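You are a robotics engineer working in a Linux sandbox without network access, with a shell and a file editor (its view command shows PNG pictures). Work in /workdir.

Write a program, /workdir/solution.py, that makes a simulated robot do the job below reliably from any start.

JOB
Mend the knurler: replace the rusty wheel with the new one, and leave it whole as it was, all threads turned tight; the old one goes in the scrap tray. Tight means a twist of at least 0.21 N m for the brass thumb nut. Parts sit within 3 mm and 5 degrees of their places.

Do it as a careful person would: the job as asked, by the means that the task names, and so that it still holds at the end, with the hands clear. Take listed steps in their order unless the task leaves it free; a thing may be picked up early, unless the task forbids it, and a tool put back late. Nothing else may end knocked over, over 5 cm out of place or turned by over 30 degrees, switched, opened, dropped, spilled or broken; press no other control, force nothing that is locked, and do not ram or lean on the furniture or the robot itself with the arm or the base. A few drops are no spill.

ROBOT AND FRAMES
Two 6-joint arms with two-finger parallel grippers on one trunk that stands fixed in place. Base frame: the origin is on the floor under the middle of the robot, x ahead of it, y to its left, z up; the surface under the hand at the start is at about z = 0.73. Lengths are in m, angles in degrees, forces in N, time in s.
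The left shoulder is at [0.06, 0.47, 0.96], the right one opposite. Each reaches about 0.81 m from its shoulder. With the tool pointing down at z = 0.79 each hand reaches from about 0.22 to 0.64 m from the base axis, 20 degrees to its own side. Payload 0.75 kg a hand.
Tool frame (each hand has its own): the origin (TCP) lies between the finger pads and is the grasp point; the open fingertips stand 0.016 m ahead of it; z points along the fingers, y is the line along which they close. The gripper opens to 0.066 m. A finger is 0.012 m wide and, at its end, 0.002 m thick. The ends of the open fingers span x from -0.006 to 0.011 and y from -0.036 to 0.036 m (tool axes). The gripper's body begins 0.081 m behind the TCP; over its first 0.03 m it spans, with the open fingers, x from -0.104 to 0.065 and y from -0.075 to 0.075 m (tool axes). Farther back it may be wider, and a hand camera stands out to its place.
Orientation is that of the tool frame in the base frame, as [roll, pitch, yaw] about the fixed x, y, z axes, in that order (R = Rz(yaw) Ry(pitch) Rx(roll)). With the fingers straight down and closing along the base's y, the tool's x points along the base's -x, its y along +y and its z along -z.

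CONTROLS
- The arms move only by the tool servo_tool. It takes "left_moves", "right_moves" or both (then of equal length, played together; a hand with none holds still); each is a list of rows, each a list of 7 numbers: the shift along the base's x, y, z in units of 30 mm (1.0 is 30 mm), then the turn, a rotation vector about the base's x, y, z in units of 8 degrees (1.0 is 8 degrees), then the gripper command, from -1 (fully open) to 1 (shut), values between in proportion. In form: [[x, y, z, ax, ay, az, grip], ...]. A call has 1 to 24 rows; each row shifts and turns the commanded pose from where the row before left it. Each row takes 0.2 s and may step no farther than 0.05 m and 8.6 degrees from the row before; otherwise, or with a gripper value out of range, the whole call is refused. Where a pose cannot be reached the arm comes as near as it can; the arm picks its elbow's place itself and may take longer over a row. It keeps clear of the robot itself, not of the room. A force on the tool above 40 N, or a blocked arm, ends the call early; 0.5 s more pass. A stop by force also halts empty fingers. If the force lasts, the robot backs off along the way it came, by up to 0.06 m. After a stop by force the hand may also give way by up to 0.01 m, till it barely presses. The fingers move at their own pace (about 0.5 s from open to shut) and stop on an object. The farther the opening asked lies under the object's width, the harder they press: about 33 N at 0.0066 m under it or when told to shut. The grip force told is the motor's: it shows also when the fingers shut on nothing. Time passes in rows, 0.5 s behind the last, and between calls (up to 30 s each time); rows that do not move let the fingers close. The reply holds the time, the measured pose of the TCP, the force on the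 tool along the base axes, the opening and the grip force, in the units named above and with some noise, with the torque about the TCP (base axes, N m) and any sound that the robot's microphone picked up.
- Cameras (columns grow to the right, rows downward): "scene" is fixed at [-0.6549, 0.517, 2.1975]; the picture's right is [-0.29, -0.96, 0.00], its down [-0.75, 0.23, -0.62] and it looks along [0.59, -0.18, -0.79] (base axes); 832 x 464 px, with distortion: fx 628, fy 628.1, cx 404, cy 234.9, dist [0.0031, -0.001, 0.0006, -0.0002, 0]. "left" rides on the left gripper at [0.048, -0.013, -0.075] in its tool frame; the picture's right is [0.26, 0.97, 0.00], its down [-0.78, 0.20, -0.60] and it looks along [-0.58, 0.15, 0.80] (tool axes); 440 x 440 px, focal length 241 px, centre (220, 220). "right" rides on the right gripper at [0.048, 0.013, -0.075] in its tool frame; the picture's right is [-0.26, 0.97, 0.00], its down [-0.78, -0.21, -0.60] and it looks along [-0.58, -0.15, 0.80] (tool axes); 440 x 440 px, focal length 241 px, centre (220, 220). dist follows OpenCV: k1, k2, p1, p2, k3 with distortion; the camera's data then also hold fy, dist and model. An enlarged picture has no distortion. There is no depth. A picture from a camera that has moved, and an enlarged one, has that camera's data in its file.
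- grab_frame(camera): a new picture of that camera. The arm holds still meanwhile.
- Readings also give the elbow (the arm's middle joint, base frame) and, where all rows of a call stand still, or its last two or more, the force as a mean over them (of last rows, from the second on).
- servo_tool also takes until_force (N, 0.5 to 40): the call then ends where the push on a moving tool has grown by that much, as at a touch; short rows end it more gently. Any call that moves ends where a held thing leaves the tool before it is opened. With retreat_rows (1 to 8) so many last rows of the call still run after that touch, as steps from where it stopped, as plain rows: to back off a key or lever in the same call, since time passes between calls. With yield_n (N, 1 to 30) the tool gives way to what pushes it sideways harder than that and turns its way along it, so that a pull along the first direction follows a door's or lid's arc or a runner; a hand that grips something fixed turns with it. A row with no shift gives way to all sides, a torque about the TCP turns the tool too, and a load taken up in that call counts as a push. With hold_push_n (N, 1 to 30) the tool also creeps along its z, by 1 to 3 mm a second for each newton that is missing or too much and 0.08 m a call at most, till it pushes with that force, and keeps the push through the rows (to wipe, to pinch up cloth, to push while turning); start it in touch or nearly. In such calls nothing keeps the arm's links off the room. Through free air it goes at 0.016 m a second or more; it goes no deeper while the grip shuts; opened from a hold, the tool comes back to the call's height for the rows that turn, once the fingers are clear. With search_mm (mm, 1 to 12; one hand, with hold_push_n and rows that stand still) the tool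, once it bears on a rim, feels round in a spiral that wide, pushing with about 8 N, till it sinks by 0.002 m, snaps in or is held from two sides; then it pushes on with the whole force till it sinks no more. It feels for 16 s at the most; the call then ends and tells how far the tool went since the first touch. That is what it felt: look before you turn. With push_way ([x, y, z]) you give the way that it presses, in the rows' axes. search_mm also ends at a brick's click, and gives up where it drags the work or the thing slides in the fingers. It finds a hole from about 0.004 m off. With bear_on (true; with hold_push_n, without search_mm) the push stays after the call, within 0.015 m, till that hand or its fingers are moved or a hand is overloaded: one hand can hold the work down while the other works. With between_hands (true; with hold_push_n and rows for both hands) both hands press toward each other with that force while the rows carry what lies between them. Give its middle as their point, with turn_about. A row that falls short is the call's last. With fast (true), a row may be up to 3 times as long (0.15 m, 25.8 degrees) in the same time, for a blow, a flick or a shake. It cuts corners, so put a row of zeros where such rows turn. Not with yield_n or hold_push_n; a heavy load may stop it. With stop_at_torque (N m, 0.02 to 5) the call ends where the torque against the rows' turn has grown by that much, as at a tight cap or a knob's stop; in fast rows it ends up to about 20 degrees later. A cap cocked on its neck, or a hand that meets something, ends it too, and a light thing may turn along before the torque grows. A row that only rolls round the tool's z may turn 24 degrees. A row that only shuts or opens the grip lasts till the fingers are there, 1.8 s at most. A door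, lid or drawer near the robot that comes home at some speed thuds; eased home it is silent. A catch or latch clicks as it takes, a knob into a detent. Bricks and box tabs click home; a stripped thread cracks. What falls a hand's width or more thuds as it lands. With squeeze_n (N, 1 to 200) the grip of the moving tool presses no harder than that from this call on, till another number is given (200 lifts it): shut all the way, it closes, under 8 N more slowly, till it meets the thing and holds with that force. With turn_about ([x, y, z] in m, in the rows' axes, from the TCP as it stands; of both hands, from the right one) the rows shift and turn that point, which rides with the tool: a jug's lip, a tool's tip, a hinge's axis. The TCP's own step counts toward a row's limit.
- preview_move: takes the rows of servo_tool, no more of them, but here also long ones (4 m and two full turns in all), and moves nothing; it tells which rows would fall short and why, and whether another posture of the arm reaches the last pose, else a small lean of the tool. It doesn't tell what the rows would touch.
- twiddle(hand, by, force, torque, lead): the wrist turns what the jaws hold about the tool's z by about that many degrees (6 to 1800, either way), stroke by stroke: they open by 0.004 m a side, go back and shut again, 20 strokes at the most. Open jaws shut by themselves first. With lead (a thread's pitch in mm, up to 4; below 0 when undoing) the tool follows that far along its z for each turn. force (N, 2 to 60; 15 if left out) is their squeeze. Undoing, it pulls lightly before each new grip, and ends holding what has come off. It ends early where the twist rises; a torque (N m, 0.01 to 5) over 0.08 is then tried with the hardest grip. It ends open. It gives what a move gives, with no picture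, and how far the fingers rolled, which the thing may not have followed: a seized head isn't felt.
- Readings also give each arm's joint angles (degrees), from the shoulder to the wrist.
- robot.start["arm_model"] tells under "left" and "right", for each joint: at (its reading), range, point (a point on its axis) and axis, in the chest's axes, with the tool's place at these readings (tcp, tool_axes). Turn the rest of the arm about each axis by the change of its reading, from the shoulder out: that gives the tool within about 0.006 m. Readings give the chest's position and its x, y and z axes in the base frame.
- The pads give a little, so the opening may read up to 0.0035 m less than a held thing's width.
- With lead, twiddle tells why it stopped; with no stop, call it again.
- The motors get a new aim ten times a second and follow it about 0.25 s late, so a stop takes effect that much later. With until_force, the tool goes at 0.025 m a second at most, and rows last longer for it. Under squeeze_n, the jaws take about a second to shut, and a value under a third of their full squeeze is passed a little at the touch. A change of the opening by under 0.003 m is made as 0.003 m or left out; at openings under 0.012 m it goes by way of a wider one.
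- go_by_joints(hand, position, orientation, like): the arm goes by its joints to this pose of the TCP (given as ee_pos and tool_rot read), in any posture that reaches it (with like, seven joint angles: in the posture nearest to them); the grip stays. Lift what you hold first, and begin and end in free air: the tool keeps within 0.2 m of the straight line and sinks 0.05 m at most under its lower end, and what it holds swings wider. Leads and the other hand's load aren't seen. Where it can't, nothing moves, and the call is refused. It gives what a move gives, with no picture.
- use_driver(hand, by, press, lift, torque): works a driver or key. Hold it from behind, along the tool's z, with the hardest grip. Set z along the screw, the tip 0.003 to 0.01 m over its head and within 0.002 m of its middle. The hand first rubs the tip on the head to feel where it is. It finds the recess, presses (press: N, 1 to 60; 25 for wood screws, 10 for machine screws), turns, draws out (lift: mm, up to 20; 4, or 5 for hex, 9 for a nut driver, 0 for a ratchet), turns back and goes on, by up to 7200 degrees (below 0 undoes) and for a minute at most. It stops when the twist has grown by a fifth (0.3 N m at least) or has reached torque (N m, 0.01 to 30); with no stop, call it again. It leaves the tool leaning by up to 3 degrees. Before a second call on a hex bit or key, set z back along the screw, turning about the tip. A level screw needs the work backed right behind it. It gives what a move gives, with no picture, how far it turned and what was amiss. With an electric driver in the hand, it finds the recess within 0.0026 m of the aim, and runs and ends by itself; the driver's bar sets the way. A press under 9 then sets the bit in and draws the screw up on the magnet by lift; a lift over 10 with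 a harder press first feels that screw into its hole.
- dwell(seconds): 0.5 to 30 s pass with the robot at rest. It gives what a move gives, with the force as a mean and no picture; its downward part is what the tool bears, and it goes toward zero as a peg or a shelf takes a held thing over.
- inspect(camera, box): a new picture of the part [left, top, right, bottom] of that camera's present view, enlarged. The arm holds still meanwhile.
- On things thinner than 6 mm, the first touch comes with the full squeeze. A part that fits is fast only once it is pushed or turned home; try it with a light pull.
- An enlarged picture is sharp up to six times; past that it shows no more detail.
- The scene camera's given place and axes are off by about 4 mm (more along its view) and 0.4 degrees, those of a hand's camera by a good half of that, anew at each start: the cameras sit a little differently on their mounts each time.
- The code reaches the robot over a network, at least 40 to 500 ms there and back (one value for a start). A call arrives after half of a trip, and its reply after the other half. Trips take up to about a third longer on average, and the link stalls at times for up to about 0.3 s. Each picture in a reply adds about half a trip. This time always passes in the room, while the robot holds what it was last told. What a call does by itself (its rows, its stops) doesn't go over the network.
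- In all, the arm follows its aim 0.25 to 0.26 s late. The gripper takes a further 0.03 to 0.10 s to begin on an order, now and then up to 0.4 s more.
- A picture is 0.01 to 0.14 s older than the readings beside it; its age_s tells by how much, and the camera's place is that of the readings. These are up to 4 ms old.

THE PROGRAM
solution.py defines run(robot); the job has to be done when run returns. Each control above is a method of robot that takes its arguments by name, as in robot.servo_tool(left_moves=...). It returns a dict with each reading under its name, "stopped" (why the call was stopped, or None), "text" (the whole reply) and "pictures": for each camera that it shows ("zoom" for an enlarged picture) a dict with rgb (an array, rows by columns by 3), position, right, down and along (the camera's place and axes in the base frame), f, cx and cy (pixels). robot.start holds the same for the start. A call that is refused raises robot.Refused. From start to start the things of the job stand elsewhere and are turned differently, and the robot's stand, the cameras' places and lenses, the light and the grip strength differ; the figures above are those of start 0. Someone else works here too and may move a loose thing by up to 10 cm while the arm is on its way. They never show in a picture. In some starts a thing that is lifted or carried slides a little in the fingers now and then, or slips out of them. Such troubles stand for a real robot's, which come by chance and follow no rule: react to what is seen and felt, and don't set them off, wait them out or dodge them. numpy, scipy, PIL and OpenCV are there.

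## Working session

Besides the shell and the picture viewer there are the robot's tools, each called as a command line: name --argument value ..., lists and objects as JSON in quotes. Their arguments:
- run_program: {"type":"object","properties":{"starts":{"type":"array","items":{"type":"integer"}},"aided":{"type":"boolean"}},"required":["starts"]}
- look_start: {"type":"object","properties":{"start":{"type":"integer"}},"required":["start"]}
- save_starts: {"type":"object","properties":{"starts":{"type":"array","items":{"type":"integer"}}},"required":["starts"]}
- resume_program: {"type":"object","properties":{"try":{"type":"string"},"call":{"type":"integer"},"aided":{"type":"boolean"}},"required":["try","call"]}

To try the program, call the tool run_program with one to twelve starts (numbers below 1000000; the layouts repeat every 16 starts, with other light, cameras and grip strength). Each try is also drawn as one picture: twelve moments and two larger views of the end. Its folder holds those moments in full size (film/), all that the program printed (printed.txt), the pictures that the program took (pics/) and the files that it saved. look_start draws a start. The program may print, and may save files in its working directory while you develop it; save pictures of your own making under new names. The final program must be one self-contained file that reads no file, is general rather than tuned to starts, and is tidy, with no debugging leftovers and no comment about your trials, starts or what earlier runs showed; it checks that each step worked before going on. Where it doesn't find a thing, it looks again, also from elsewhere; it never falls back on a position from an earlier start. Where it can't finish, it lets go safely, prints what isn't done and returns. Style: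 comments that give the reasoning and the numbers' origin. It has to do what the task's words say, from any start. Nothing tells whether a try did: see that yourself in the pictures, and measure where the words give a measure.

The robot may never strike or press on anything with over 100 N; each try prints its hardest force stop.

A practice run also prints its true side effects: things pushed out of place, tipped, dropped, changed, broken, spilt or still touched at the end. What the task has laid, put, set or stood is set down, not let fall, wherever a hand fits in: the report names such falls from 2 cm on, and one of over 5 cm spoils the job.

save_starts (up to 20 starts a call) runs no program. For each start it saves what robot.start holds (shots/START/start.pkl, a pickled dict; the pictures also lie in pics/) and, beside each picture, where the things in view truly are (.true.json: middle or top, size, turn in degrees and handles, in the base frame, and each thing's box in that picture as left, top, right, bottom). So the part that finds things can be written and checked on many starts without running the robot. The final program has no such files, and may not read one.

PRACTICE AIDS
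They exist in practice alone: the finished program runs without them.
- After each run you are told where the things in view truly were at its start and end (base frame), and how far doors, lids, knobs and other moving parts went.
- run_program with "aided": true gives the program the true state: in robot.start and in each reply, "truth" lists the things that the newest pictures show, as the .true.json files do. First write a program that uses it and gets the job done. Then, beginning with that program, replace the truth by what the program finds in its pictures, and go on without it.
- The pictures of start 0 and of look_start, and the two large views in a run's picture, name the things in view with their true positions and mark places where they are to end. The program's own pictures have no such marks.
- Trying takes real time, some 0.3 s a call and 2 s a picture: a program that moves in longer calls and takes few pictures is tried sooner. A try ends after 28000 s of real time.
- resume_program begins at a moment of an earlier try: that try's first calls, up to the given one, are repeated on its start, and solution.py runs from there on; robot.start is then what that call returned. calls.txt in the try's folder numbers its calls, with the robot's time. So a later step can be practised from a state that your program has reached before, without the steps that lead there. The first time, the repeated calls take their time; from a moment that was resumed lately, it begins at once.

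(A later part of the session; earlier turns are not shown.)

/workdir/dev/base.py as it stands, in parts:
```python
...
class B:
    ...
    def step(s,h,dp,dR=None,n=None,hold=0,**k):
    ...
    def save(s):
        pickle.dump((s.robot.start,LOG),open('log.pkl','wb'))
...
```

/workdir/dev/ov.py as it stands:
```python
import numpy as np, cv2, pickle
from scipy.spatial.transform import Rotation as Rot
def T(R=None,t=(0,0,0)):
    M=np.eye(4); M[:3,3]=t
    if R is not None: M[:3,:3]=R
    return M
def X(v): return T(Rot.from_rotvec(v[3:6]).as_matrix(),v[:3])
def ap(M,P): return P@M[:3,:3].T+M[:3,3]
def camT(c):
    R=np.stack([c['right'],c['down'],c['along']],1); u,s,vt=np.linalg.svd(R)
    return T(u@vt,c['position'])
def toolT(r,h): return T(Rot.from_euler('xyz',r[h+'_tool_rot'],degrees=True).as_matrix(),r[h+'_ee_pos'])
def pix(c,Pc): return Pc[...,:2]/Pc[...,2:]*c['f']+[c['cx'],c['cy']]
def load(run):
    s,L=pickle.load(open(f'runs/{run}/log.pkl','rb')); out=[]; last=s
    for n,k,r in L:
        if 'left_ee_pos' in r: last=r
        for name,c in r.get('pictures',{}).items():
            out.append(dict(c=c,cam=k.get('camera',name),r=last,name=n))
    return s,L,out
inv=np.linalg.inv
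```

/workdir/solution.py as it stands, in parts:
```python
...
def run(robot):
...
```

View /workdir/pics/m.png

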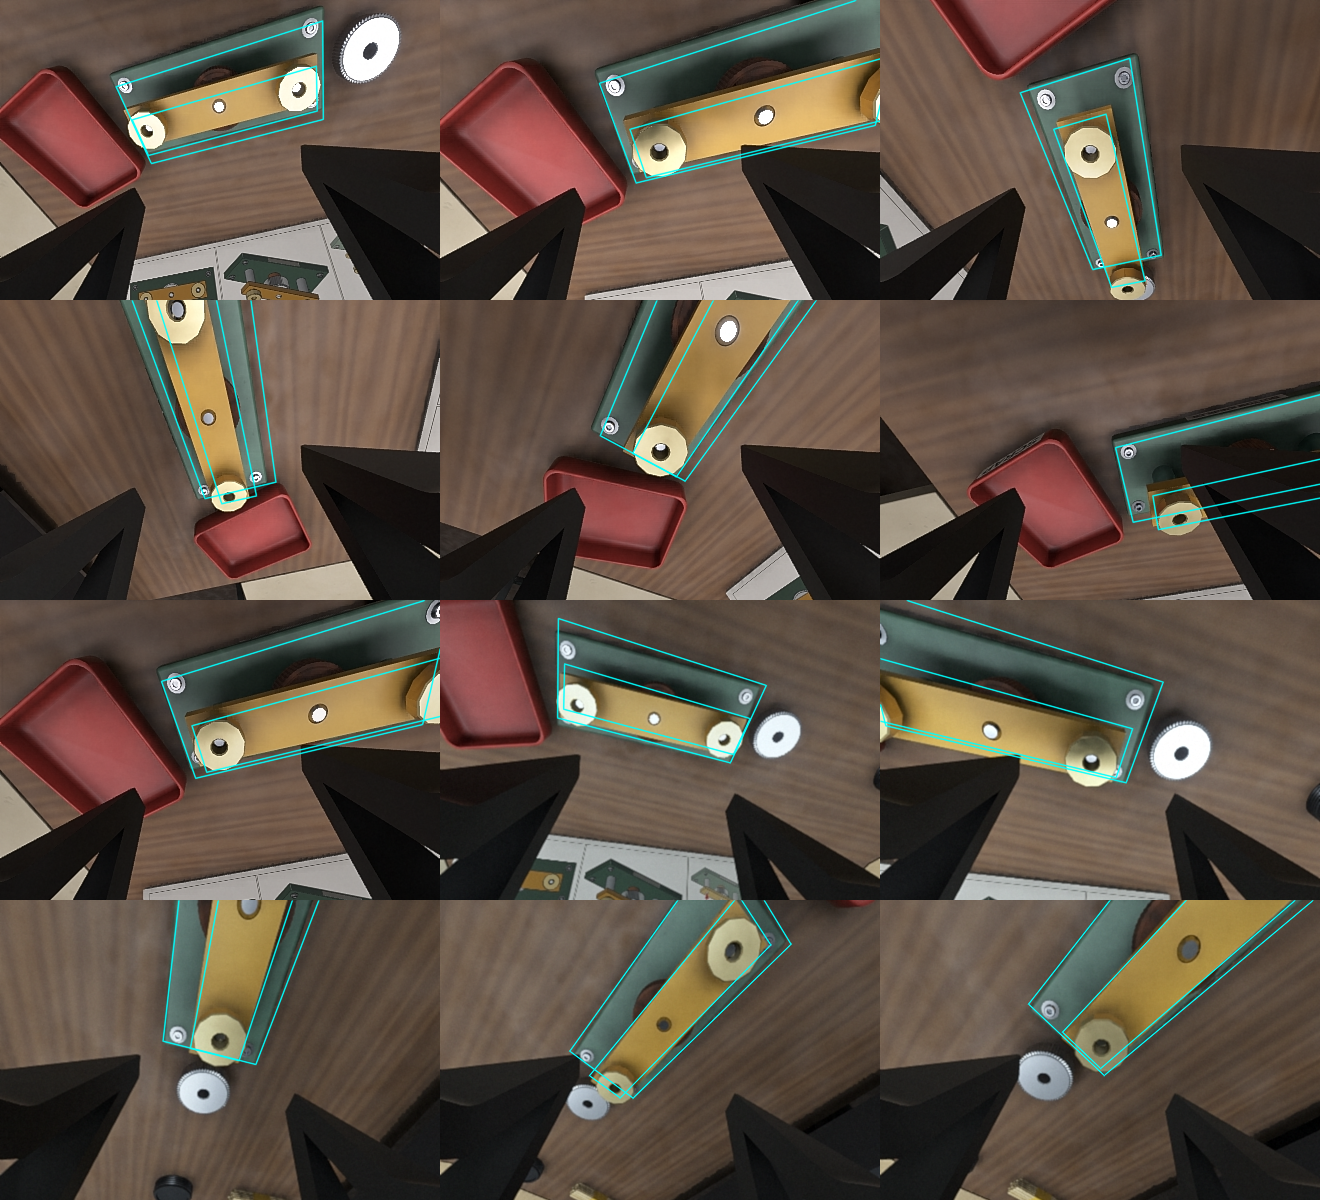

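```bash
cd /workdir; cat > dev/v0.py <<'E'
# offline geometry study
from ov import *
from scipy.optimize import least_squares
def unit(v): return v/np.linalg.norm(v,axis=-1,keepdims=True)
def chroma(c):
    l=np.log(c+6); return l[...,0]-l[...,1], l[...,2]-l[...,1], l.mean(-1)
def sig(x): return 1/(1+np.exp(-np.clip(x,-30,30)))
def plaus(kind,ci,co):
    ui,vi,li=chroma(ci); uo,vo,lo=chroma(co)
    if kind=='green': return sig((-0.02-ui)/.03)*sig((uo-ui-.12)/.03)
    if kind=='gold': return sig((-.35-vi)/.05)*np.maximum(sig((vo-vi-.25)/.05),0)
    if kind=='goldtop': return sig((-.35-vi)/.05)*sig((li-lo-.15)/.04)
    if kind=='bright': return sig((li-lo-.2)/.05)
    if kind=='washer': return sig((li-lo-.2)/.05)*sig((-.05-uo)/.03)
    if kind=='dark': return sig((lo-li-.2)/.05)
    return np.ones_like(ui)
def find(img,u,n,kind,R):
    s=np.arange(-R-3,R+3.01,.5); t=np.stack([-n[:,1],n[:,0]],1)
    prof=0
    for k in(-1,0,1):
        q=(u[:,None]+s[None,:,None]*n[:,None]+k*t[:,None]-.5).astype(np.float32)
        prof=prof+cv2.remap(img,q[...,0],q[...,1],cv2.INTER_LINEAR,borderMode=cv2.BORDER_REPLICATE)/3
    g=np.linalg.norm(prof[:,7:-5]-prof[:,5:-7],axis=-1)
    sc=s[6:-6]; p=plaus(kind,prof[:,2:-10],prof[:,10:-2])
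    pk=np.zeros_like(g,bool); pk[:,1:-1]=(g[:,1:-1]>=g[:,:-2])&(g[:,1:-1]>g[:,2:])
    score=pk*p*g/(g+10)*np.exp(-.5*(sc/R/.8)**2)
    i=np.clip(score.argmax(1),1,len(sc)-2); a=np.arange(len(u))
    d=(g[a,i-1]-g[a,i+1])/(2*(g[a,i-1]-2*g[a,i]+g[a,i+1])-1e-9)
    return sc[i]+.5*np.clip(d,-.5,.5),score[a,i]>.15
def box_edges(c,h,eye,r,step,top=False):
    # silhouettes of a rounded box
    P,Tn,O=[],[],[]; h=np.array(h)-r; c=np.array(c)
    for a in range(3):
        b,d=(a+1)%3,(a+2)%3
        for sb in(-1,1):
            for sd in(-1,1):
                vb=sb*(eye[b]-c[b])>h[b]+r; vd=sd*(eye[d]-c[d])>h[d]+r
                if top:
                    if not(vb and vd and a!=2): continue
                elif vb==vd: continue
                s=np.linspace(-1,1,step[a]+2)[1:-1]
                p=np.zeros((len(s),3)); p[:,a]=s*h[a]; p[:,b]=sb*h[b]; p[:,d]=sd*h[d]; p+=c
                t=np.zeros_like(p); t[:,a]=1; o=np.zeros_like(p); o[:,b]=sb; o[:,d]=sd
                if top: o[:,2]=0
                else:
                    n=unit(np.cross(t,p-eye)); o=n*np.sign((n*o).sum(1))[:,None]; p=p+r*o
                P.append(p);Tn.append(t);O.append(o)
    if not P: return [np.zeros((0,3))]*3
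    return [np.vstack(x) for x in(P,Tn,O)]
def circle(c,r,n):
    a=(np.arange(n)+.5)*2*np.pi/n; o=np.stack([np.cos(a),np.sin(a),0*a],1)
    return [np.array(c)+r*o,np.cross([0,0,1],o),o]
def hit(P,eye,s):
    d=eye-P
    if s[0]=='box':
        lo,hi=np.array(s[1])-s[2],np.array(s[1])+s[2]
        with np.errstate(all='ignore'):
            a,b=(lo-P)/d,(hi-P)/d
        return np.maximum(np.minimum(a,b).max(1),0)<np.minimum(np.maximum(a,b).min(1),1)
    _,c,r,z0,z1=s
    t0=np.clip((z0-P[:,2])/d[:,2],0,1); t1=np.clip((z1-P[:,2])/d[:,2],0,1)
    q=P[:,:2]-c; t=np.clip(-(q*d[:,:2]).sum(1)/((d[:,:2]**2).sum(1)+1e-12),t0,t1)
    return (t1>t0)&(np.linalg.norm(q+t[:,None]*d[:,:2],axis=1)<r)
G=dict(ba=.095,bb=.04,bz=.014,br=.002,sx=.085,sy=.03,wr=.007,wz=.015,nr=.0142,nh=.0045,nz=.077,ar=.0035,az=.063,bh=.0055,bw=.016,bl=.075)
def knurler(G,eye,eye0=None):
    E=[]
    E.append(('base','green',box_edges([0,0,G['bz']/2],[G['ba'],G['bb'],G['bz']/2],eye,G['br'],[40,18,2])))
    for sx in(-1,1):
        for sy in(-1,1): E.append((f'washer{sx}{sy}','washer',circle([sx*G['sx'],sy*G['sy'],G['wz']],G['wr'],16)))
    E.append(('bridge','gold',box_edges([0,0,.056],[G['bl'],G['bw'],.005],eye,0,[40,10,2])))
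    E.append(('bridge','goldtop',box_edges([0,0,.056],[G['bl'],G['bw'],.005],eye,0,[40,10,2],True)))
    for sx in(-1,1):
        E.append((f'nut{sx}','bright',circle([sx*.058,0,G['nz']],G['nr'],36)))
        E.append((f'nut{sx}','dark',circle([sx*.058,0,G['nz']],G['nh'],18)))
    E.append(('axle','any',circle([0,0,G['az']],G['ar'],16)))
    return E
SOL={'bridge':('box',[0,0,.056],np.array([.076,.017,.005])),'nut-1':('cyl',[-.058,0],.016,.061,.078),'nut1':('cyl',[.058,0],.016,.061,.078),'wheel':('cyl',[0,0],.025,.028,.05),'p1':('cyl',[.058,0],.011,.014,.051),'p2':('cyl',[-.058,0],.011,.014,.051)}
def associate(sh,M,G,R,kinds=None):
    c=sh['c']; img=sh.setdefault('img',cv2.GaussianBlur(c['rgb'].astype(np.float32),(0,0),.7)); eye=inv(M)[:3,3]
    dark=sh.setdefault('dark',cv2.dilate(cv2.erode((img.max(2)<30).astype(np.uint8),np.ones((7,7))),np.ones((15,15))))
    out=[]
    for k,(name,kind,(P,Tn,O)) in enumerate(knurler(G,eye)):
        if not len(P) or (kinds and kind not in kinds): continue
        u=pix(c,ap(M,P)); t=unit(pix(c,ap(M,P+1e-4*Tn))-u); n=np.stack([-t[:,1],t[:,0]],1)
        n*=np.sign(((pix(c,ap(M,P+1e-4*O))-u)*n).sum(1))[:,None]
        ok=(u>4).all(1)&(u<435).all(1)
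        for sn,s in SOL.items():
            if sn!=name and not(name=='axle'): ok&=~hit(P,eye,s)
        ui=np.clip(u,0,439).astype(int); ok&=dark[ui[:,1],ui[:,0]]==0
        d,good=find(img,u,n,kind,R); i=np.nonzero(ok&good)[0]
        out.append((k,i,(u+d[:,None]*n)[i],n[i],P[i],len(P)))
    return out
def fitpose(shots,K,G,x,Rs):
    # x: error in tool frame; true tool = read tool @ X(x)
    def Ms(x): return [inv(sh['tool']@X(x)@inv(sh['tool'])@sh['camT'])@K for sh in shots]
    for R in Rs:
        A=[associate(sh,M,G,R*(1 if R<5 else sh['c']['f']/241),('green','gold') if R>6 else None) for sh,M in zip(shots,Ms(x))]
        def res(x):
            r=[((pix(sh['c'],ap(M,a[4]))-a[2])*a[3]).sum(1) for sh,M,As in zip(shots,Ms(x),A) for a in As]
            return np.concatenate(r+[x/[.01,.01,.01,.1,.1,.1]*.5])
        o=least_squares(res,x,loss='cauchy',f_scale=max(.5,R/4),x_scale=[.001]*3+[.01]*3); x=o.x
    return x,A,Ms(x),o.fun
def draw(sh,M,G,A,z=2):
    im=cv2.resize(sh['c']['rgb'],None,fx=z,fy=z,interpolation=cv2.INTER_CUBIC)
    for a in A:
        for p,q in zip(pix(sh['c'],ap(M,a[4])),a[2]):
            cv2.circle(im,tuple(np.int32((q*z-.5)*16)),24,(255,0,0),-1,cv2.LINE_AA,4); cv2.circle(im,tuple(np.int32((p*z-.5)*16)),14,(0,255,255),-1,cv2.LINE_AA,4)
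    return im
def groups(run):
    s,L,S=load(run); gs=[]
    for sh in S:
        sh['tool']=toolT(sh['r'],sh['cam']); sh['camT']=camT(sh['c'])
        if sh['name']=='grab_frame': gs.append([sh])
        else: gs[-1].append(sh)
    return s,gs
E
cat > t2.py <<'E'
import sys; sys.path.insert(0,'dev')
from v0 import *
from PIL import Image
np.set_printoptions(suppress=True,linewidth=200)
K=T(Rot.from_euler('z',-90,degrees=True).as_matrix(),[.377,-.015,.73])
OUT=[]
for run in('004_start6','004_start4'):
    s,gs=groups(run)
    for g in gs:
        x,A,M,r=fitpose(g[:1],K,G,np.zeros(6),[30,20,10,5,3])
        x,A,M,r=fitpose(g,K,G,x,[4,3,2])
        h=g[0]['cam']; Rt=g[0]['tool'][:3,:3]
        print(h,np.round(g[0]['r'][h+'_joint angles']).astype(int),'t',np.round(Rt@x[:3]*1e3,1),'r',np.round(np.degrees(Rt@x[3:]),1),len(r),np.round(np.median(abs(r)),2))
        OUT.append((run,g,x,A,M))
pickle.dump(OUT,open('fit0.pkl','wb'))
_,g,x,A,M=OUT[1]
Image.fromarray(np.hstack([draw(g[i],M[i],G,A[i]) for i in(1,2)])).save('pics/m.png')
E
time python3 t2.py
```

```text
right [55 45  0 45  0 90 55] t [ 5.3  3.  -4.9] r [-0.8 -1.3  0.3] 588 0.35
right [55 46  0 54  0 80 55] t [ 4.8  2.8 -5. ] r [-0.7 -1.1  0.7] 556 0.33
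right [51 37  0 73  0 71 52] t [ 4.8  2.4 -4.6] r [-0.9 -1.   1. ] 447 0.28
right [51 37  0 73  1 71  6] t [ 4.   3.6 -5. ] r [-0.6 -1.   1.1] 210 0.22
right [ 51  37   0  73   1  72 -39] t [ 1.1  4.3 -5. ] r [-0.8 -2.   1. ] 643 0.35
right [ 54  46   0  49   1  86 -36] t [ 0.9  2.3 -4.2] r [ 0.  -2.1  0.5] 407 0.32
right [ 55  47   0  48  -1  87 145] t [ 3.7  1.5 -5.2] r [-1.4 -1.   0.4] 246 0.26
right [ 52  38   0  71  -1  73 143] t [ 2.2  1.8 -2.8] r [-1.8 -1.4  0.7] 168 0.43
right [52 37  0 73 -1 71 98] t [ 2.8  2.5 -4.4] r [-2.2 -2.4  0.7] 153 0.18
right [60 38  0 69  0 73 61] t [ 6.   2.7 -0.9] r [-0.4  0.5  1. ] 454 0.41
right [54 24  0 95  0 62 55] t [ 2.6  1.6 -0.7] r [-0.9 -1.1  2. ] 332 0.5
right [ 58  24   0 103   0  53  29] t [ 2.3  4.1 -3.5] r [-0.7 -1.5  1.2] 262 0.18
right [52 36  0 74  0 71 51] t [ 5.2  3.  -4.8] r [-0.9 -0.8  1. ] 486 0.37
right [55 45  0 41  0 94 55] t [ 5.6  3.1 -4.7] r [-0.7 -1.3  0.1] 604 0.33
left [ 57  57   0  23   0 100  56] t [-3.4  2.5 -1.7] r [-0.2  0.2 -2.2] 595 0.35
left [57 56  0 38  0 87 57] t [-1.1  2.4 -1.7] r [-0.   1.8 -1.9] 504 0.29
left [54 42  0 64  0 75 54] t [-1.3  2.2 -1.2] r [ 0.1  1.9 -1.7] 435 0.33
left [54 42  0 64 -1 75 99] t [-1.1 -1.9 -1.1] r [ 1.2  1.6 -1.2] 156 0.24
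left [ 54  42   0  63  -1  76 144] t [  2.2 -17.8   2.4] r [ 7.2  1.3 -3.1] 187 0.32
left [ 57  58   0  28  -1  96 147] t [ 2.5 -0.9  1.3] r [ 3.6  1.3 -2.7] 234 0.49
left [ 57  60   0  24  -1  99 175] t [ 3.9 -0.8 -1. ] r [-0.7  1.6 -1.9] 283 0.35
left [ 54  44   0  62  -1  78 172] t [ 3.2 -3.5 -0.8] r [ 1.2  1.4 -1.9] 176 0.35
left [ 54  44   0  62  -1  78 175] t [ 3.2 -3.3 -0.8] r [ 1.2  1.4 -1.9] 183 0.3
left [ 54  44   0  62  -1  78 175] t [ 3.2 -3.3 -0.7] r [ 1.3  1.1 -2. ] 385 0.32
left [ 46  28   0  88  -1  66 168] t [ 1.8 -2.9 -1.5] r [ 0.3  0.8 -1.6] 137 0.21
left [ 49  27   0  98  -1  56 143] t [0. 0. 0.] r [0. 0. 0.] 6 0.0
left [ 45  41   0  64  -1  77 166] t [ 1.8 -2.2 -0.1] r [-0.1  0.2 -1.7] 398 0.28
left [ 48  59   0  16  -1 107 170] t [ 1.1 -2.4 -0.7] r [ 0.1  0.1 -2.2] 690 0.23
right [55 45  0 46  0 90 55] t [-2.   0.9  1.9] r [ 3.9  2.4 -1. ] 603 0.35
right [55 46  0 54  0 80 55] t [0.2 2.1 2. ] r [ 3.8  3.5 -1.7] 505 0.32
right [51 37  0 73  0 71 52] t [0.3 2.3 1.4] r [ 3.6  3.3 -2.3] 545 0.32
right [51 37  0 74  1 71  6] t [0.  4.7 1.6] r [ 3.9  3.3 -2.2] 219 0.3
right [ 51  37   0  73   1  72 -39] t [-3.8  6.6  1.3] r [ 3.8  2.  -2.2] 626 0.33
right [ 54  46   0  50   1  86 -36] t [-4.6  8.1  4.2] r [ 7.2  2.6 -0.7] 211 0.31
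right [  55   47    0   47   -1   88 -175] t [-5.8 -0.8  2.5] r [ 4.4  3.6 -1.4] 264 0.36
right [  55   44    0   57   -2   82 -175] t [-5.8  2.6  1.7] r [ 2.3  3.7 -1.4] 236 0.38
right [  55   44    0   57   -2   82 -175] t [-5.7  2.6  1.6] r [ 2.3  3.7 -1.4] 237 0.39
right [  55   44    0   57   -2   82 -175] t [-6.9  1.5  1.1] r [ 3.1  3.1 -1.6] 475 0.37
right [  55   42    0   61   -2   80 -175] t [-6.6  1.6  1.4] r [ 3.1  3.2 -1.7] 467 0.42
right [  55   42    0   62   -2   80 -175] t [-5.9  2.9  1.8] r [ 2.2  3.7 -1.5] 234 0.43
right [  52   64    0   14   -2  106 -163] t [-3.2  5.1 13.8] r [ 6.2  0.8 -0.4] 351 0.21
right [  52   64    0   15   -2  105 -163] t [-7.8  0.1  1.6] r [ 4.   2.2 -0.5] 576 0.21
left [ 57  58   0  21   0 101  57] t [ -3.8   8.6 -33.1] r [15.7  5.3 -0.1] 188 0.57
left [57 56  0 39  0 86 57] t [11.3  6.2  5.5] r [ 2.8  0.2 -1.1] 286 0.23
left [54 42  0 65  0 75 54] t [ 7.2  9.9 -2.8] r [ 5.6  1.7 -1.5] 361 0.42
left [54 42  0 65 -1 75 99] t [ 6.7  9.7 -2.8] r [ 5.7  1.8 -1.1] 129 0.25
left [ 54  42   0  63  -1  77 144] t [ 5.9  8.4 -1.8] r [ 5.5  1.2 -1.4] 285 0.39
left [ 57  57   0  29  -1  96 147] t [ 4.4  9.7 -3.4] r [ 5.4  0.9 -0.8] 455 0.49
left [ 57  60   0  23  -1  99 175] t [  3.1 -14.1  -3.1] r [ 4.5  1.4 -0.8] 141 0.34
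left [ 54  44   0  60  -1  78 173] t [13.3 -2.6 11.7] r [ 2.9 -1.2 -1.6] 204 0.16
left [ 54  44   0  61  -1  78 175] t [ 5.1  8.7 -3.1] r [ 5.5  0.8 -1.7] 171 0.19
left [ 54  44   0  61   0  79 175] t [ 5.   9.3 -3.2] r [ 4.8  0.7 -1.6] 363 0.23
left [ 46  28   0  87  -1  67 168] t [-1.3 -1.2  0.4] r [ 0.2 -0.7  0.1] 31 0.3
left [ 50  27   0  98  -1  57 143] t [0. 0. 0.] r [0. 0. 0.] 6 0.0
left [ 45  41   0  63  -1  78 166] t [ 3.1  7.1 -0.8] r [ 5.1  0.9 -1.8] 335 0.32
left [ 48  59   0  15   0 108 170] t [-10.4  18.8 -24.5] r [ 8.1  3.5 -0.7] 222 0.18
real	0m18.832s
user	0m17.144s
sys	0m1.431s
```

View /workdir/pics/m.png

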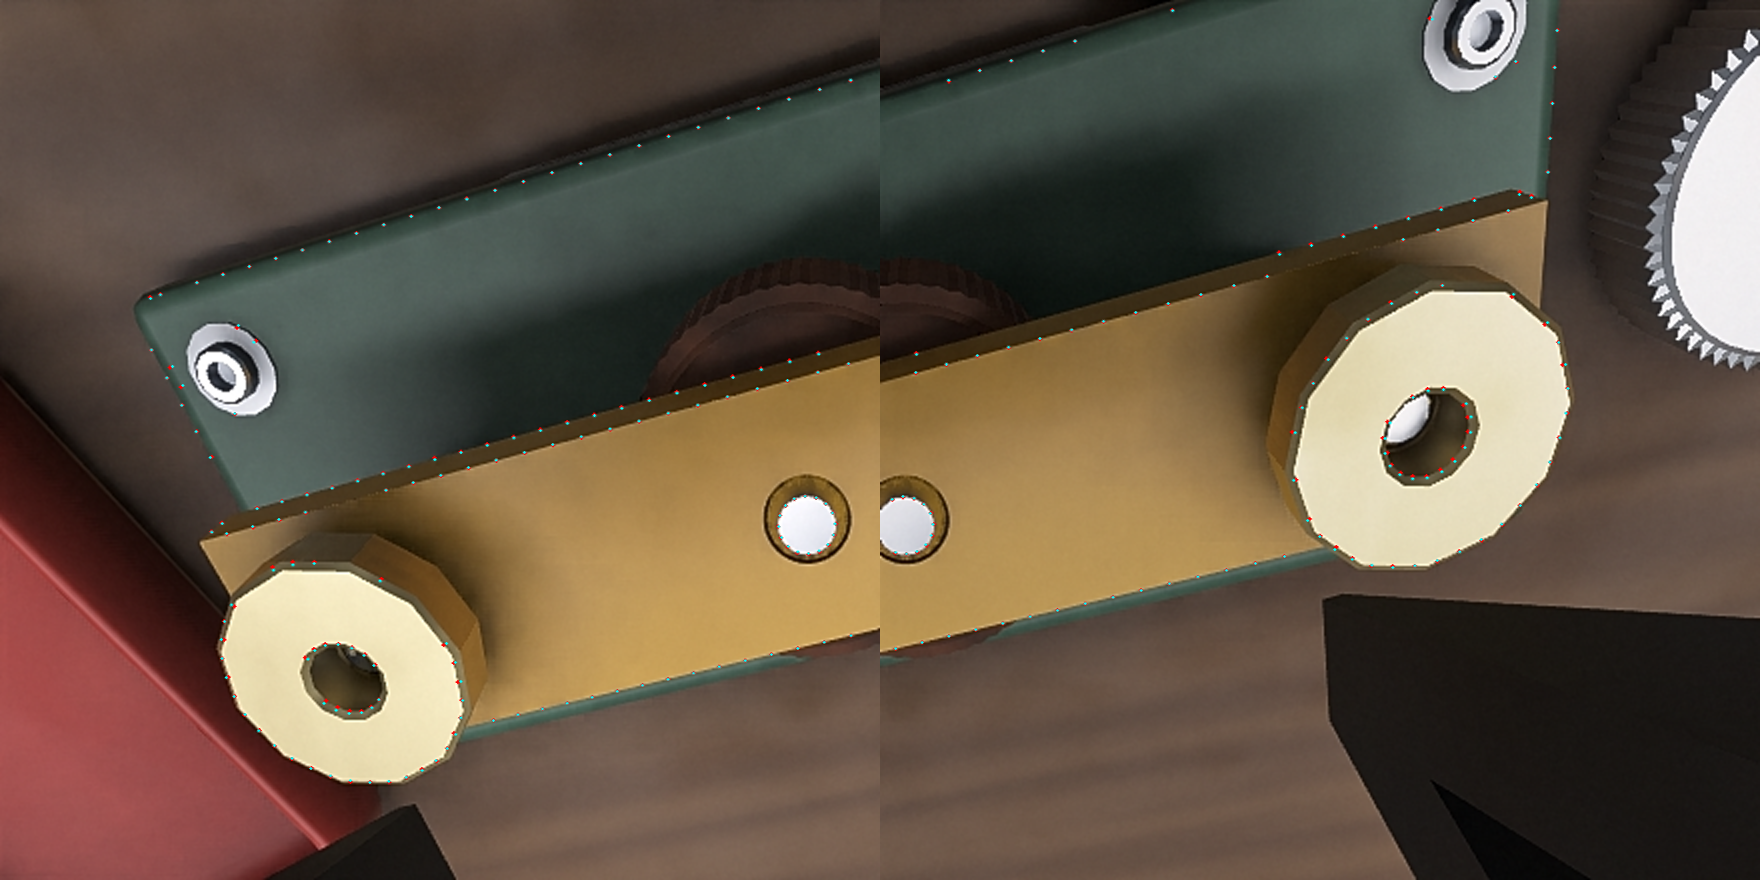

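```bash
cd /workdir; cat > t3.py <<'E'
import sys; sys.path.insert(0,'dev')
from v0 import *
from PIL import Image
np.set_printoptions(suppress=True,linewidth=200)
K=T(Rot.from_euler('z',-90,degrees=True).as_matrix(),[.377,-.015,.73])
OUT=pickle.load(open('fit0.pkl','rb'))
def back(c,M,u,z):
    W=inv(M); d=W[:3,:3]@[(u[0]-c['cx'])/c['f'],(u[1]-c['cy'])/c['f'],1]; return W[:3,3]+d*(z-W[2,3])/d[2]
_,g,x,A,M=OUT[1]
print(back(g[1]['c'],M[1],[232/2,369/2],.015),back(g[1]['c'],M[1],[190/2,350/2],.015))
G.update(sx=.086,sy=.031,wr=.0065,nr=.0140,nh=.005)
use=[o for o in OUT if len(o[1])==3 and sum(len(a[1]) for As in o[3] for a in As)>420]
print(len(use))
keys=['ba','bb','bz','br','sx','sy','wr','wz','nr','nh','nz','ar','az']
xs=[o[2] for o in use]
def Ms(g,x): return [inv(sh['tool']@X(x)@inv(sh['tool'])@sh['camT'])@K for sh in g]
for R in(5,3,2):
    AA=[]
    for i,o in enumerate(use):
        xs[i],A,M,r=fitpose(o[1],K,G,xs[i],[R]); AA.append((A,[inv(m)[:3,3] for m in M]))
    def resg(i,x,G2):
        r=[]
        for sh,M,As,eye in zip(use[i][1],Ms(use[i][1],x),*AA[i]):
            E=knurler(G2,eye)
            for a in As:
                P=E[a[0]][2][0]
                if len(P)!=a[5]: P=np.zeros((a[5],3)); P[a[1]]=a[4]
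                r.append(((pix(sh['c'],ap(M,P[a[1]]))-a[2])*a[3]).sum(1))
        return np.concatenate(r)
    for it in range(3):
        H=np.eye(len(keys))*1e5; b=np.zeros(len(keys)); st=[]
        for i in range(len(use)):
            r=resg(i,xs[i],G); w=1/(1+(r/.6)**2)
            Jx=np.stack([(resg(i,xs[i]+1e-6*e,G)-r)/1e-6 for e in np.eye(6)],1)
            Jg=np.stack([(resg(i,xs[i],{**G,k:G[k]+1e-6})-r)/1e-6 for k in keys],1)
            Hx=inv(Jx.T@(w[:,None]*Jx)); C=Jx.T@(w[:,None]*Jg); bx=Jx.T@(w*r)
            H+=Jg.T@(w[:,None]*Jg)-C.T@Hx@C; b+=Jg.T@(w*r)-C.T@Hx@bx; st.append((Hx,C,bx))
        d=-np.linalg.solve(H,b)
        for k,v in zip(keys,d): G[k]+=v
        for i,(Hx,C,bx) in enumerate(st): xs[i]=xs[i]-Hx@(bx+C@d)
    print({k:round(float(G[k])*1e3,2) for k in keys},np.median(abs(r)))
print(np.sqrt(np.diag(inv(H)))*1e3)
E
time python3 t3.py
```

```text
[ 0.08332182 -0.02887539  0.015     ] [ 0.08802328 -0.03272182  0.015     ]
19
{'ba': 94.5, 'bb': 39.41, 'bz': 13.26, 'br': 0.78, 'sx': 85.99, 'sy': 30.82, 'wr': 6.6, 'wz': 14.22, 'nr': 13.98, 'nh': 4.94, 'nz': 77.04, 'ar': 3.59, 'az': 63.11} 0.43856308374465336
{'ba': 94.48, 'bb': 39.24, 'bz': 13.4, 'br': 0.92, 'sx': 86.19, 'sy': 30.95, 'wr': 6.75, 'wz': 13.59, 'nr': 13.97, 'nh': 4.94, 'nz': 77.07, 'ar': 3.58, 'az': 63.1} 0.41993639154631796
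{'ba': 94.58, 'bb': 39.25, 'bz': 13.66, 'br': 1.47, 'sx': 86.35, 'sy': 31.01, 'wr': 6.81, 'wz': 13.0, 'nr': 13.97, 'nh': 4.95, 'nz': 77.08, 'ar': 3.58, 'az': 63.09} 0.3926106054079441
[0.08301979 0.04029455 0.2902965  0.41340643 0.08896782 0.04348702 0.03292883 0.19654567 0.00912101 0.01206452 0.0429096  0.01313522 0.05501232]
real	0m15.997s
user	0m15.454s
sys	0m0.653s
```

```bash
cd /workdir; sed -i 's/G.update(sx=.086,sy=.031,wr=.0065/G.update(sx=.0835,sy=.0285,wr=.006/; s/for R in(5,3,2)/for R in(4.5,4.5,3,2)/' t3.py; cat >> t3.py <<'E'
ims=[]
for i,j in((1,1),(3,1),(4,1),(8,2)):
    x,A,M,r=fitpose(use[i][1],K,G,xs[i],[2]); ims.append(draw(use[i][1][j],M[j],G,A[j]))
Image.fromarray(np.vstack([np.hstack(ims[:2]),np.hstack(ims[2:])])).save('pics/m.png')
E
time python3 t3.py
```

```text
[ 0.08332182 -0.02887539  0.015     ] [ 0.08802328 -0.03272182  0.015     ]
19
{'ba': 94.39, 'bb': 39.3, 'bz': 12.92, 'br': 0.0, 'sx': 83.01, 'sy': 28.13, 'wr': 6.31, 'wz': 15.39, 'nr': 13.98, 'nh': 4.94, 'nz': 77.03, 'ar': 3.58, 'az': 63.1} 0.41253723145549076
{'ba': 94.31, 'bb': 39.11, 'bz': 12.75, 'br': -0.34, 'sx': 82.98, 'sy': 28.09, 'wr': 6.36, 'wz': 15.4, 'nr': 13.98, 'nh': 4.95, 'nz': 77.03, 'ar': 3.59, 'az': 63.08} 0.42550854755431083
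{'ba': 94.3, 'bb': 39.07, 'bz': 12.65, 'br': -0.48, 'sx': 83.0, 'sy': 28.08, 'wr': 6.36, 'wz': 15.34, 'nr': 13.98, 'nh': 4.95, 'nz': 77.05, 'ar': 3.58, 'az': 63.07} 0.4194866790883105
{'ba': 94.29, 'bb': 39.06, 'bz': 12.68, 'br': -0.51, 'sx': 82.99, 'sy': 28.08, 'wr': 6.36, 'wz': 15.35, 'nr': 13.97, 'nh': 4.95, 'nz': 77.05, 'ar': 3.58, 'az': 63.06} 0.3913087278359664
[0.0809194  0.0389508  0.26865972 0.37592635 0.05957763 0.028841   0.01532215 0.13261482 0.00888392 0.01179163 0.0414623  0.01312177 0.0539192 ]
real	0m23.460s
user	0m22.613s
sys	0m0.762s
```

View /workdir/pics/m.png

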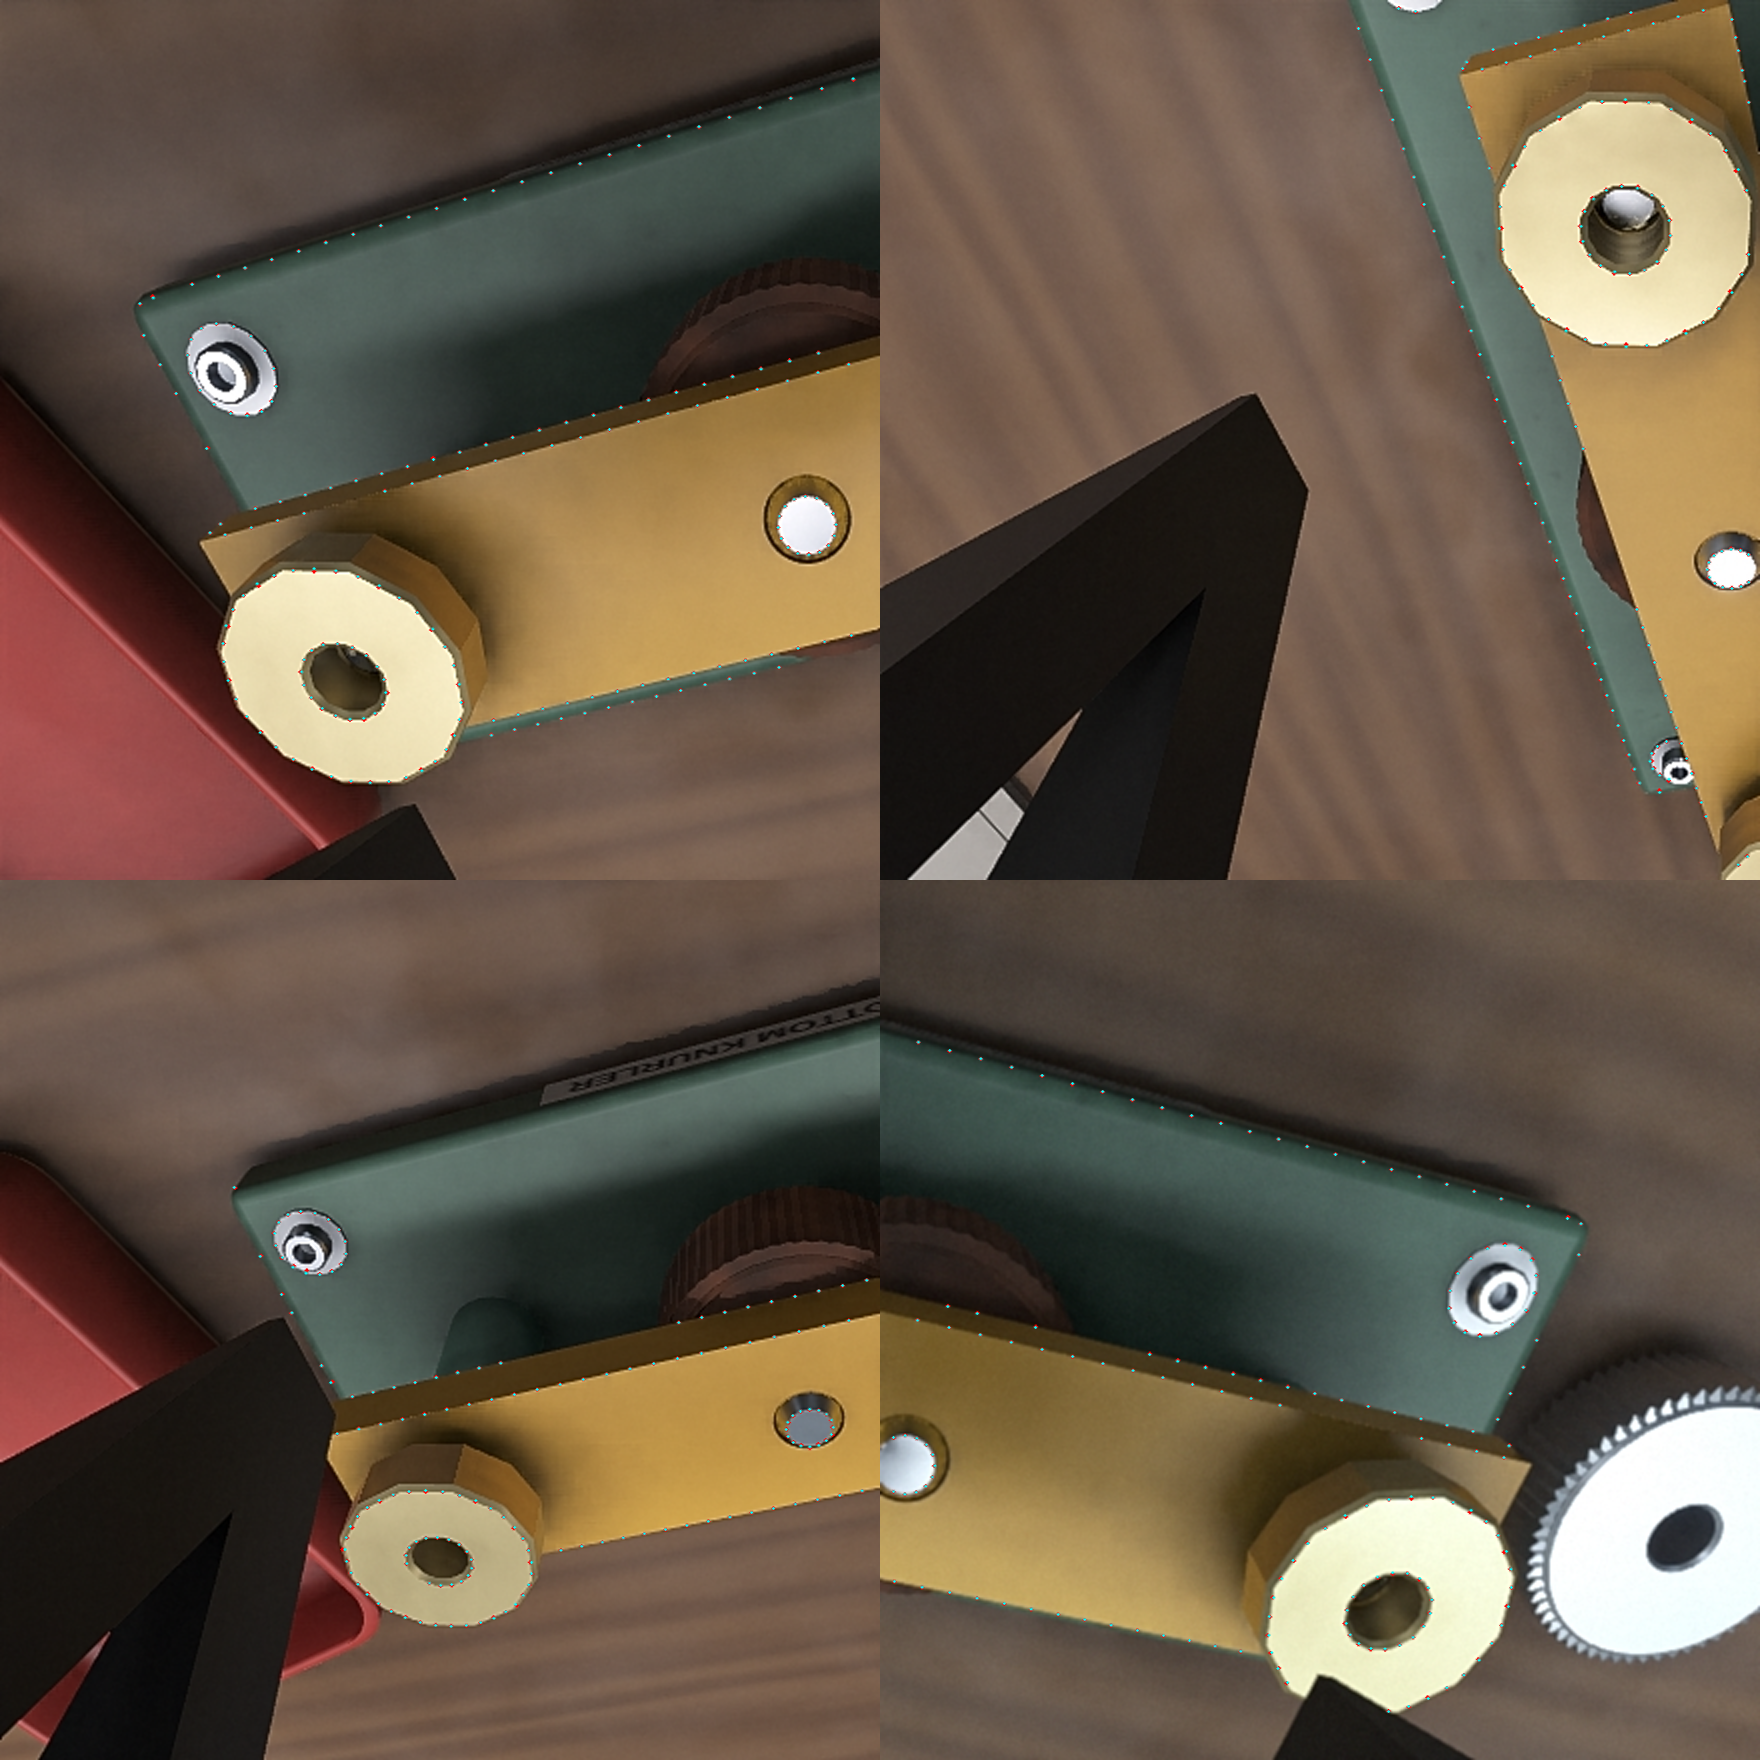

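```bash
cd /workdir; cat > dev/kin.py <<'E'
from ov import *
class Arm:
    def __init__(s,start,h):
        m=start['arm_model'][h]; k=[i for i,a in enumerate(m['axis']) if np.linalg.norm(a)>.5]; s.k=k
        s.q0=np.radians(m['at'])[k]; s.ax=np.array(m['axis'])[k]; s.ax/=np.linalg.norm(s.ax,axis=1)[:,None]
        s.pt=np.array(m['point'])[k]+start['chest position']
        u,_,vt=np.linalg.svd(np.array(m['tool_axes']).T); s.T0=T(u@vt,np.array(m['tcp'])+start['chest position']); s.h=h
    def fk(s,q):
        M=np.eye(4); A=[];P=[]
        for a,p,d in zip(s.ax,s.pt,q-s.q0):
            A.append(M[:3,:3]@a); P.append(ap(M,p)); R=Rot.from_rotvec(a*d).as_matrix(); M=M@T(R,p-R@p)
        M=M@s.T0; A=np.array(A); J=np.vstack([np.cross(A,M[:3,3]-np.array(P)).T,A.T])
        return M,J
    def q(s,r): return np.radians(r[s.h+'_joint angles'])[s.k]
    def ik(s,Tt,q):
        for i in range(20):
            M,J=s.fk(q); e=diff(Tt,M); q=q+np.linalg.solve(J.T@J+1e-6*np.eye(6),J.T@e)
        return q
def diff(A,B): return np.r_[A[:3,3]-B[:3,3],Rot.from_matrix(A[:3,:3]@B[:3,:3].T).as_rotvec()]
E
cat > t4.py <<'E'
import sys; sys.path.insert(0,'dev')
from kin import *
np.set_printoptions(suppress=True,linewidth=200,precision=2)
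for run,lim in(('003_start9',60),('004_start6',19)):
    s,L,S=load(run); A={h:Arm(s,h) for h in('left','right')}; cmd={h:toolT(s,h) for h in A}; qp={h:A[h].q(s) for h in A}; cp=dict(qp);cnt=0
    for n,k,r in L:
        if n!='servo_tool': continue
        cnt+=1
        if cnt>lim: break
        h='left' if 'left_moves' in k else 'right'
        for row in k[h+'_moves']:
            cmd[h]=T(Rot.from_rotvec(np.array(row[3:6])*8,degrees=True).as_matrix()@cmd[h][:3,:3],cmd[h][:3,3]+np.array(row[:3])*.03)
        a=A[h]; q=a.ik(toolT(r,h),a.q(r)); c=a.ik(cmd[h],q)
        if run[2]=='4' or cnt<22: print(h[0],'fk',diff(toolT(r,h),a.fk(a.q(r))[0])[:3]*1e3,'dq',np.degrees(q-qp[h]),'q-c',np.degrees(q-c))
        qp[h]=q; cp[h]=c
E
python3 t4.py
```

```text
r fk [0.07 0.28 0.47] dq [ -8.68  18.9   -1.3    0.18 -18.15  -8.47] q-c [ 0.12 -0.98  1.86  0.14 -0.26 -0.01]
r fk [ 0.24 -0.18  0.03] dq [-0.07  0.08 -0.08  0.06 -0.08 -0.09] q-c [ 0.05 -0.89  1.77  0.21 -0.33 -0.1 ]
r fk [ 0.44 -0.08  0.13] dq [ 0.02 -0.01 -0.01 -0.08 -0.05  0.04] q-c [ 0.07 -0.9   1.77  0.13 -0.38 -0.06]
r fk [-0.06  0.29 -0.37] dq [-0.04  3.17  5.08  0.02 -9.39 -0.07] q-c [ 0.03 -1.3   1.22  0.15 -0.58 -0.13]
r fk [-0.46  0.24 -0.05] dq [ 0.04  0.36  0.   -0.03 -0.01  0.06] q-c [ 0.16 -1.06  1.45  0.12 -0.68  0.02]
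r fk [-0.46  0.24 -0.15] dq [ 0.    0.01  0.01  0.   -0.01 -0.  ] q-c [ 0.25 -1.18  1.68  0.12 -0.8   0.11]
r fk [ 0.07  0.48 -0.08] dq [-0.07  0.23 -0.07  0.1   0.04 -0.1 ] q-c [ 0.27 -1.07  1.84  0.22 -0.86  0.09]
r fk [-0.28  0.11 -0.2 ] dq [-0.    0.21 -0.19  0.02  0.12 -0.11] q-c [ 0.36 -0.99  1.87  0.23 -0.84  0.07]
r fk [-0.05 -0.09 -0.79] dq [-0.13  0.24 -0.35 -0.    0.11 -0.13] q-c [ 0.31 -0.88  1.75  0.23 -0.83  0.03]
r fk [ 0.12 -0.03 -0.1 ] dq [-0.09  0.17 -0.28 -0.07  0.19 -0.06] q-c [ 0.31 -0.84  1.7   0.17 -0.74  0.05]
r fk [-0.37  0.53 -0.1 ] dq [-0.04 -0.03  0.05  0.07 -0.1  -0.07] q-c [ 0.18 -0.74  1.52  0.23 -0.73 -0.1 ]
r fk [-0.27  0.43 -0.2 ] dq [-0.02  0.    0.01  0.   -0.02 -0.02] q-c [ 0.08 -0.61  1.31  0.23 -0.65 -0.21]
r fk [-0.27  0.43 -0.2 ] dq [0. 0. 0. 0. 0. 0.] q-c [-0.01 -0.48  1.08  0.23 -0.55 -0.29]
r fk [-0.27  0.2  -0.51] dq [ 0.01  0.01  0.14 -0.08 -0.22  0.04] q-c [-0.08 -0.35  0.99  0.15 -0.66 -0.34]
r fk [-0.11  0.37 -0.03] dq [-0.01  0.04  0.04  0.02  0.07 -0.01] q-c [-0.18 -0.18  0.8   0.17 -0.49 -0.44]
r fk [-0.24  0.28  0.03] dq [-0.03 -0.06  0.39  0.08 -0.27 -0.06] q-c [-0.29 -0.12  0.97  0.25 -0.66 -0.58]
r fk [-0.42 -0.08 -0.32] dq [ 0.01 -0.04  0.54 -0.05 -0.28  0.13] q-c [-0.37 -0.03  1.29  0.2  -0.85 -0.55]
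r fk [-0.49  0.38 -0.09] dq [ 0.03  0.    0.35  0.02 -0.21  0.02] q-c [-0.43  0.09  1.42  0.22 -0.96 -0.61]
r fk [0.34 0.25 0.39] dq [ 0.02 -0.02  0.04  0.   -0.02  0.02] q-c [-0.32 -0.06  1.68  0.22 -1.08 -0.5 ]
r fk [ 0.02  0.11 -0.28] dq [ 0.04  0.01 -0.06 -0.07  0.13  0.07] q-c [-0.19 -0.17  1.84  0.15 -1.05 -0.35]
r fk [-0.18 -0.08 -0.77] dq [-0.    0.01 -0.02  0.02  0.15 -0.01] q-c [-0.26 -0.31  2.1   0.16 -1.02 -0.42]
l fk [-0.09  0.25 -0.09] dq [-30.41 -41.52  42.23   0.15  -2.49 -30.3 ] q-c [ 0.27 -0.08 -1.08  0.24  0.65  0.34]
r fk [-0.25 -0.01  0.45] dq [ 11.41  24.94 -35.38  -0.18   9.43  11.56] q-c [-0.12 -0.17  0.5  -0.12 -0.17 -0.32]
r fk [-0.07  0.47  0.37] dq [  0.01   1.11   8.59   0.02 -10.43   0.02] q-c [-0.12 -0.65  0.55 -0.1  -0.45 -0.3 ]
r fk [-0.35  0.34  0.7 ] dq [-3.57 -9.08 19.18  0.07 -8.55 -3.09] q-c [ 0.06  0.99  0.04 -0.03 -0.04  0.36]
r fk [-0.24  0.59  0.67] dq [ -0.07  -0.26   0.31   0.85  -0.01 -45.85] q-c [-0.03  0.73  0.36  0.86 -0.07 -0.51]
r fk [-0.19  0.48  0.82] dq [ -0.12   0.02  -0.56   0.43   1.3  -45.14] q-c [-0.16  0.75 -0.21  1.32  1.25 -0.67]
r fk [-0.01  0.18  0.78] dq [  3.16   9.29 -23.76   0.01  13.76   3.46] q-c [-0.74  0.48 -0.66  1.33  1.26 -0.95]
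r fk [-0.32  0.57  0.23] dq [  0.87   0.69  -1.25  -2.66   0.89 181.16] q-c [ 0.14  1.22 -2.01 -1.39  2.27  0.23]
r fk [ 0.33 -0.15 -0.4 ] dq [-0.02  0.14 -0.35  0.05  0.49 -0.02] q-c [ 0.13  1.35 -2.36 -1.34  2.76  0.21]
r fk [ 0.12 -0.3   0.17] dq [ -3.12  -8.83  23.85  -0.04 -14.24  -2.66] q-c [ 0.75  2.07 -1.78 -1.38  2.24  1.3 ]
r fk [-0.27 -0.08 -0.15] dq [ -0.04  -1.01   1.67   0.08  -1.89 -44.94] q-c [ 0.72  1.05 -0.08 -1.32  0.31  1.37]
r fk [0.03 0.12 0.58] dq [  8.2    1.33  -4.21   1.07   1.86 -36.48] q-c [-0.24 -0.67  1.19 -0.24 -0.31  0.73]
r fk [ 0.28 -0.03  0.25] dq [ -5.85 -14.41  26.08  -0.06 -11.32  -6.39] q-c [ 0.35  0.51  0.08 -0.3  -0.05  0.79]
r fk [ 0.24 -0.06  0.27] dq [  3.49  -0.06   8.23   0.73  -8.67 -26.32] q-c [-0.63 -0.08  0.14  0.45 -0.03 -0.  ]
r fk [-0.42 -0.01  0.28] dq [ -6.42  11.51 -28.93  -0.44  17.38  22.56] q-c [ 0.13 -0.61  1.11 -0.   -0.5  -0.27]
r fk [0.68 0.09 0.34] dq [  3.46   9.74 -33.05  -0.14  23.33   3.87] q-c [-0.15 -0.25  0.6  -0.14 -0.33 -0.16]
r fk [0.05 0.16 0.45] dq [-34.45 -74.16  86.44   0.6  -12.99 -34.32] q-c [ 0.31 -0.09 -1.29  0.48  0.66  0.43]
l fk [ 0.25  0.15 -0.1 ] dq [  36.16   85.92 -104.69   -0.38   19.53   36.07] q-c [-0.18 -0.86  2.38 -0.17 -1.27 -0.21]
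l fk [-0.33 -0.13  0.07] dq [  0.09  -0.88  15.13  -0.08 -13.58   0.12] q-c [-0.09  1.09  0.45 -0.24 -0.63 -0.08]
```

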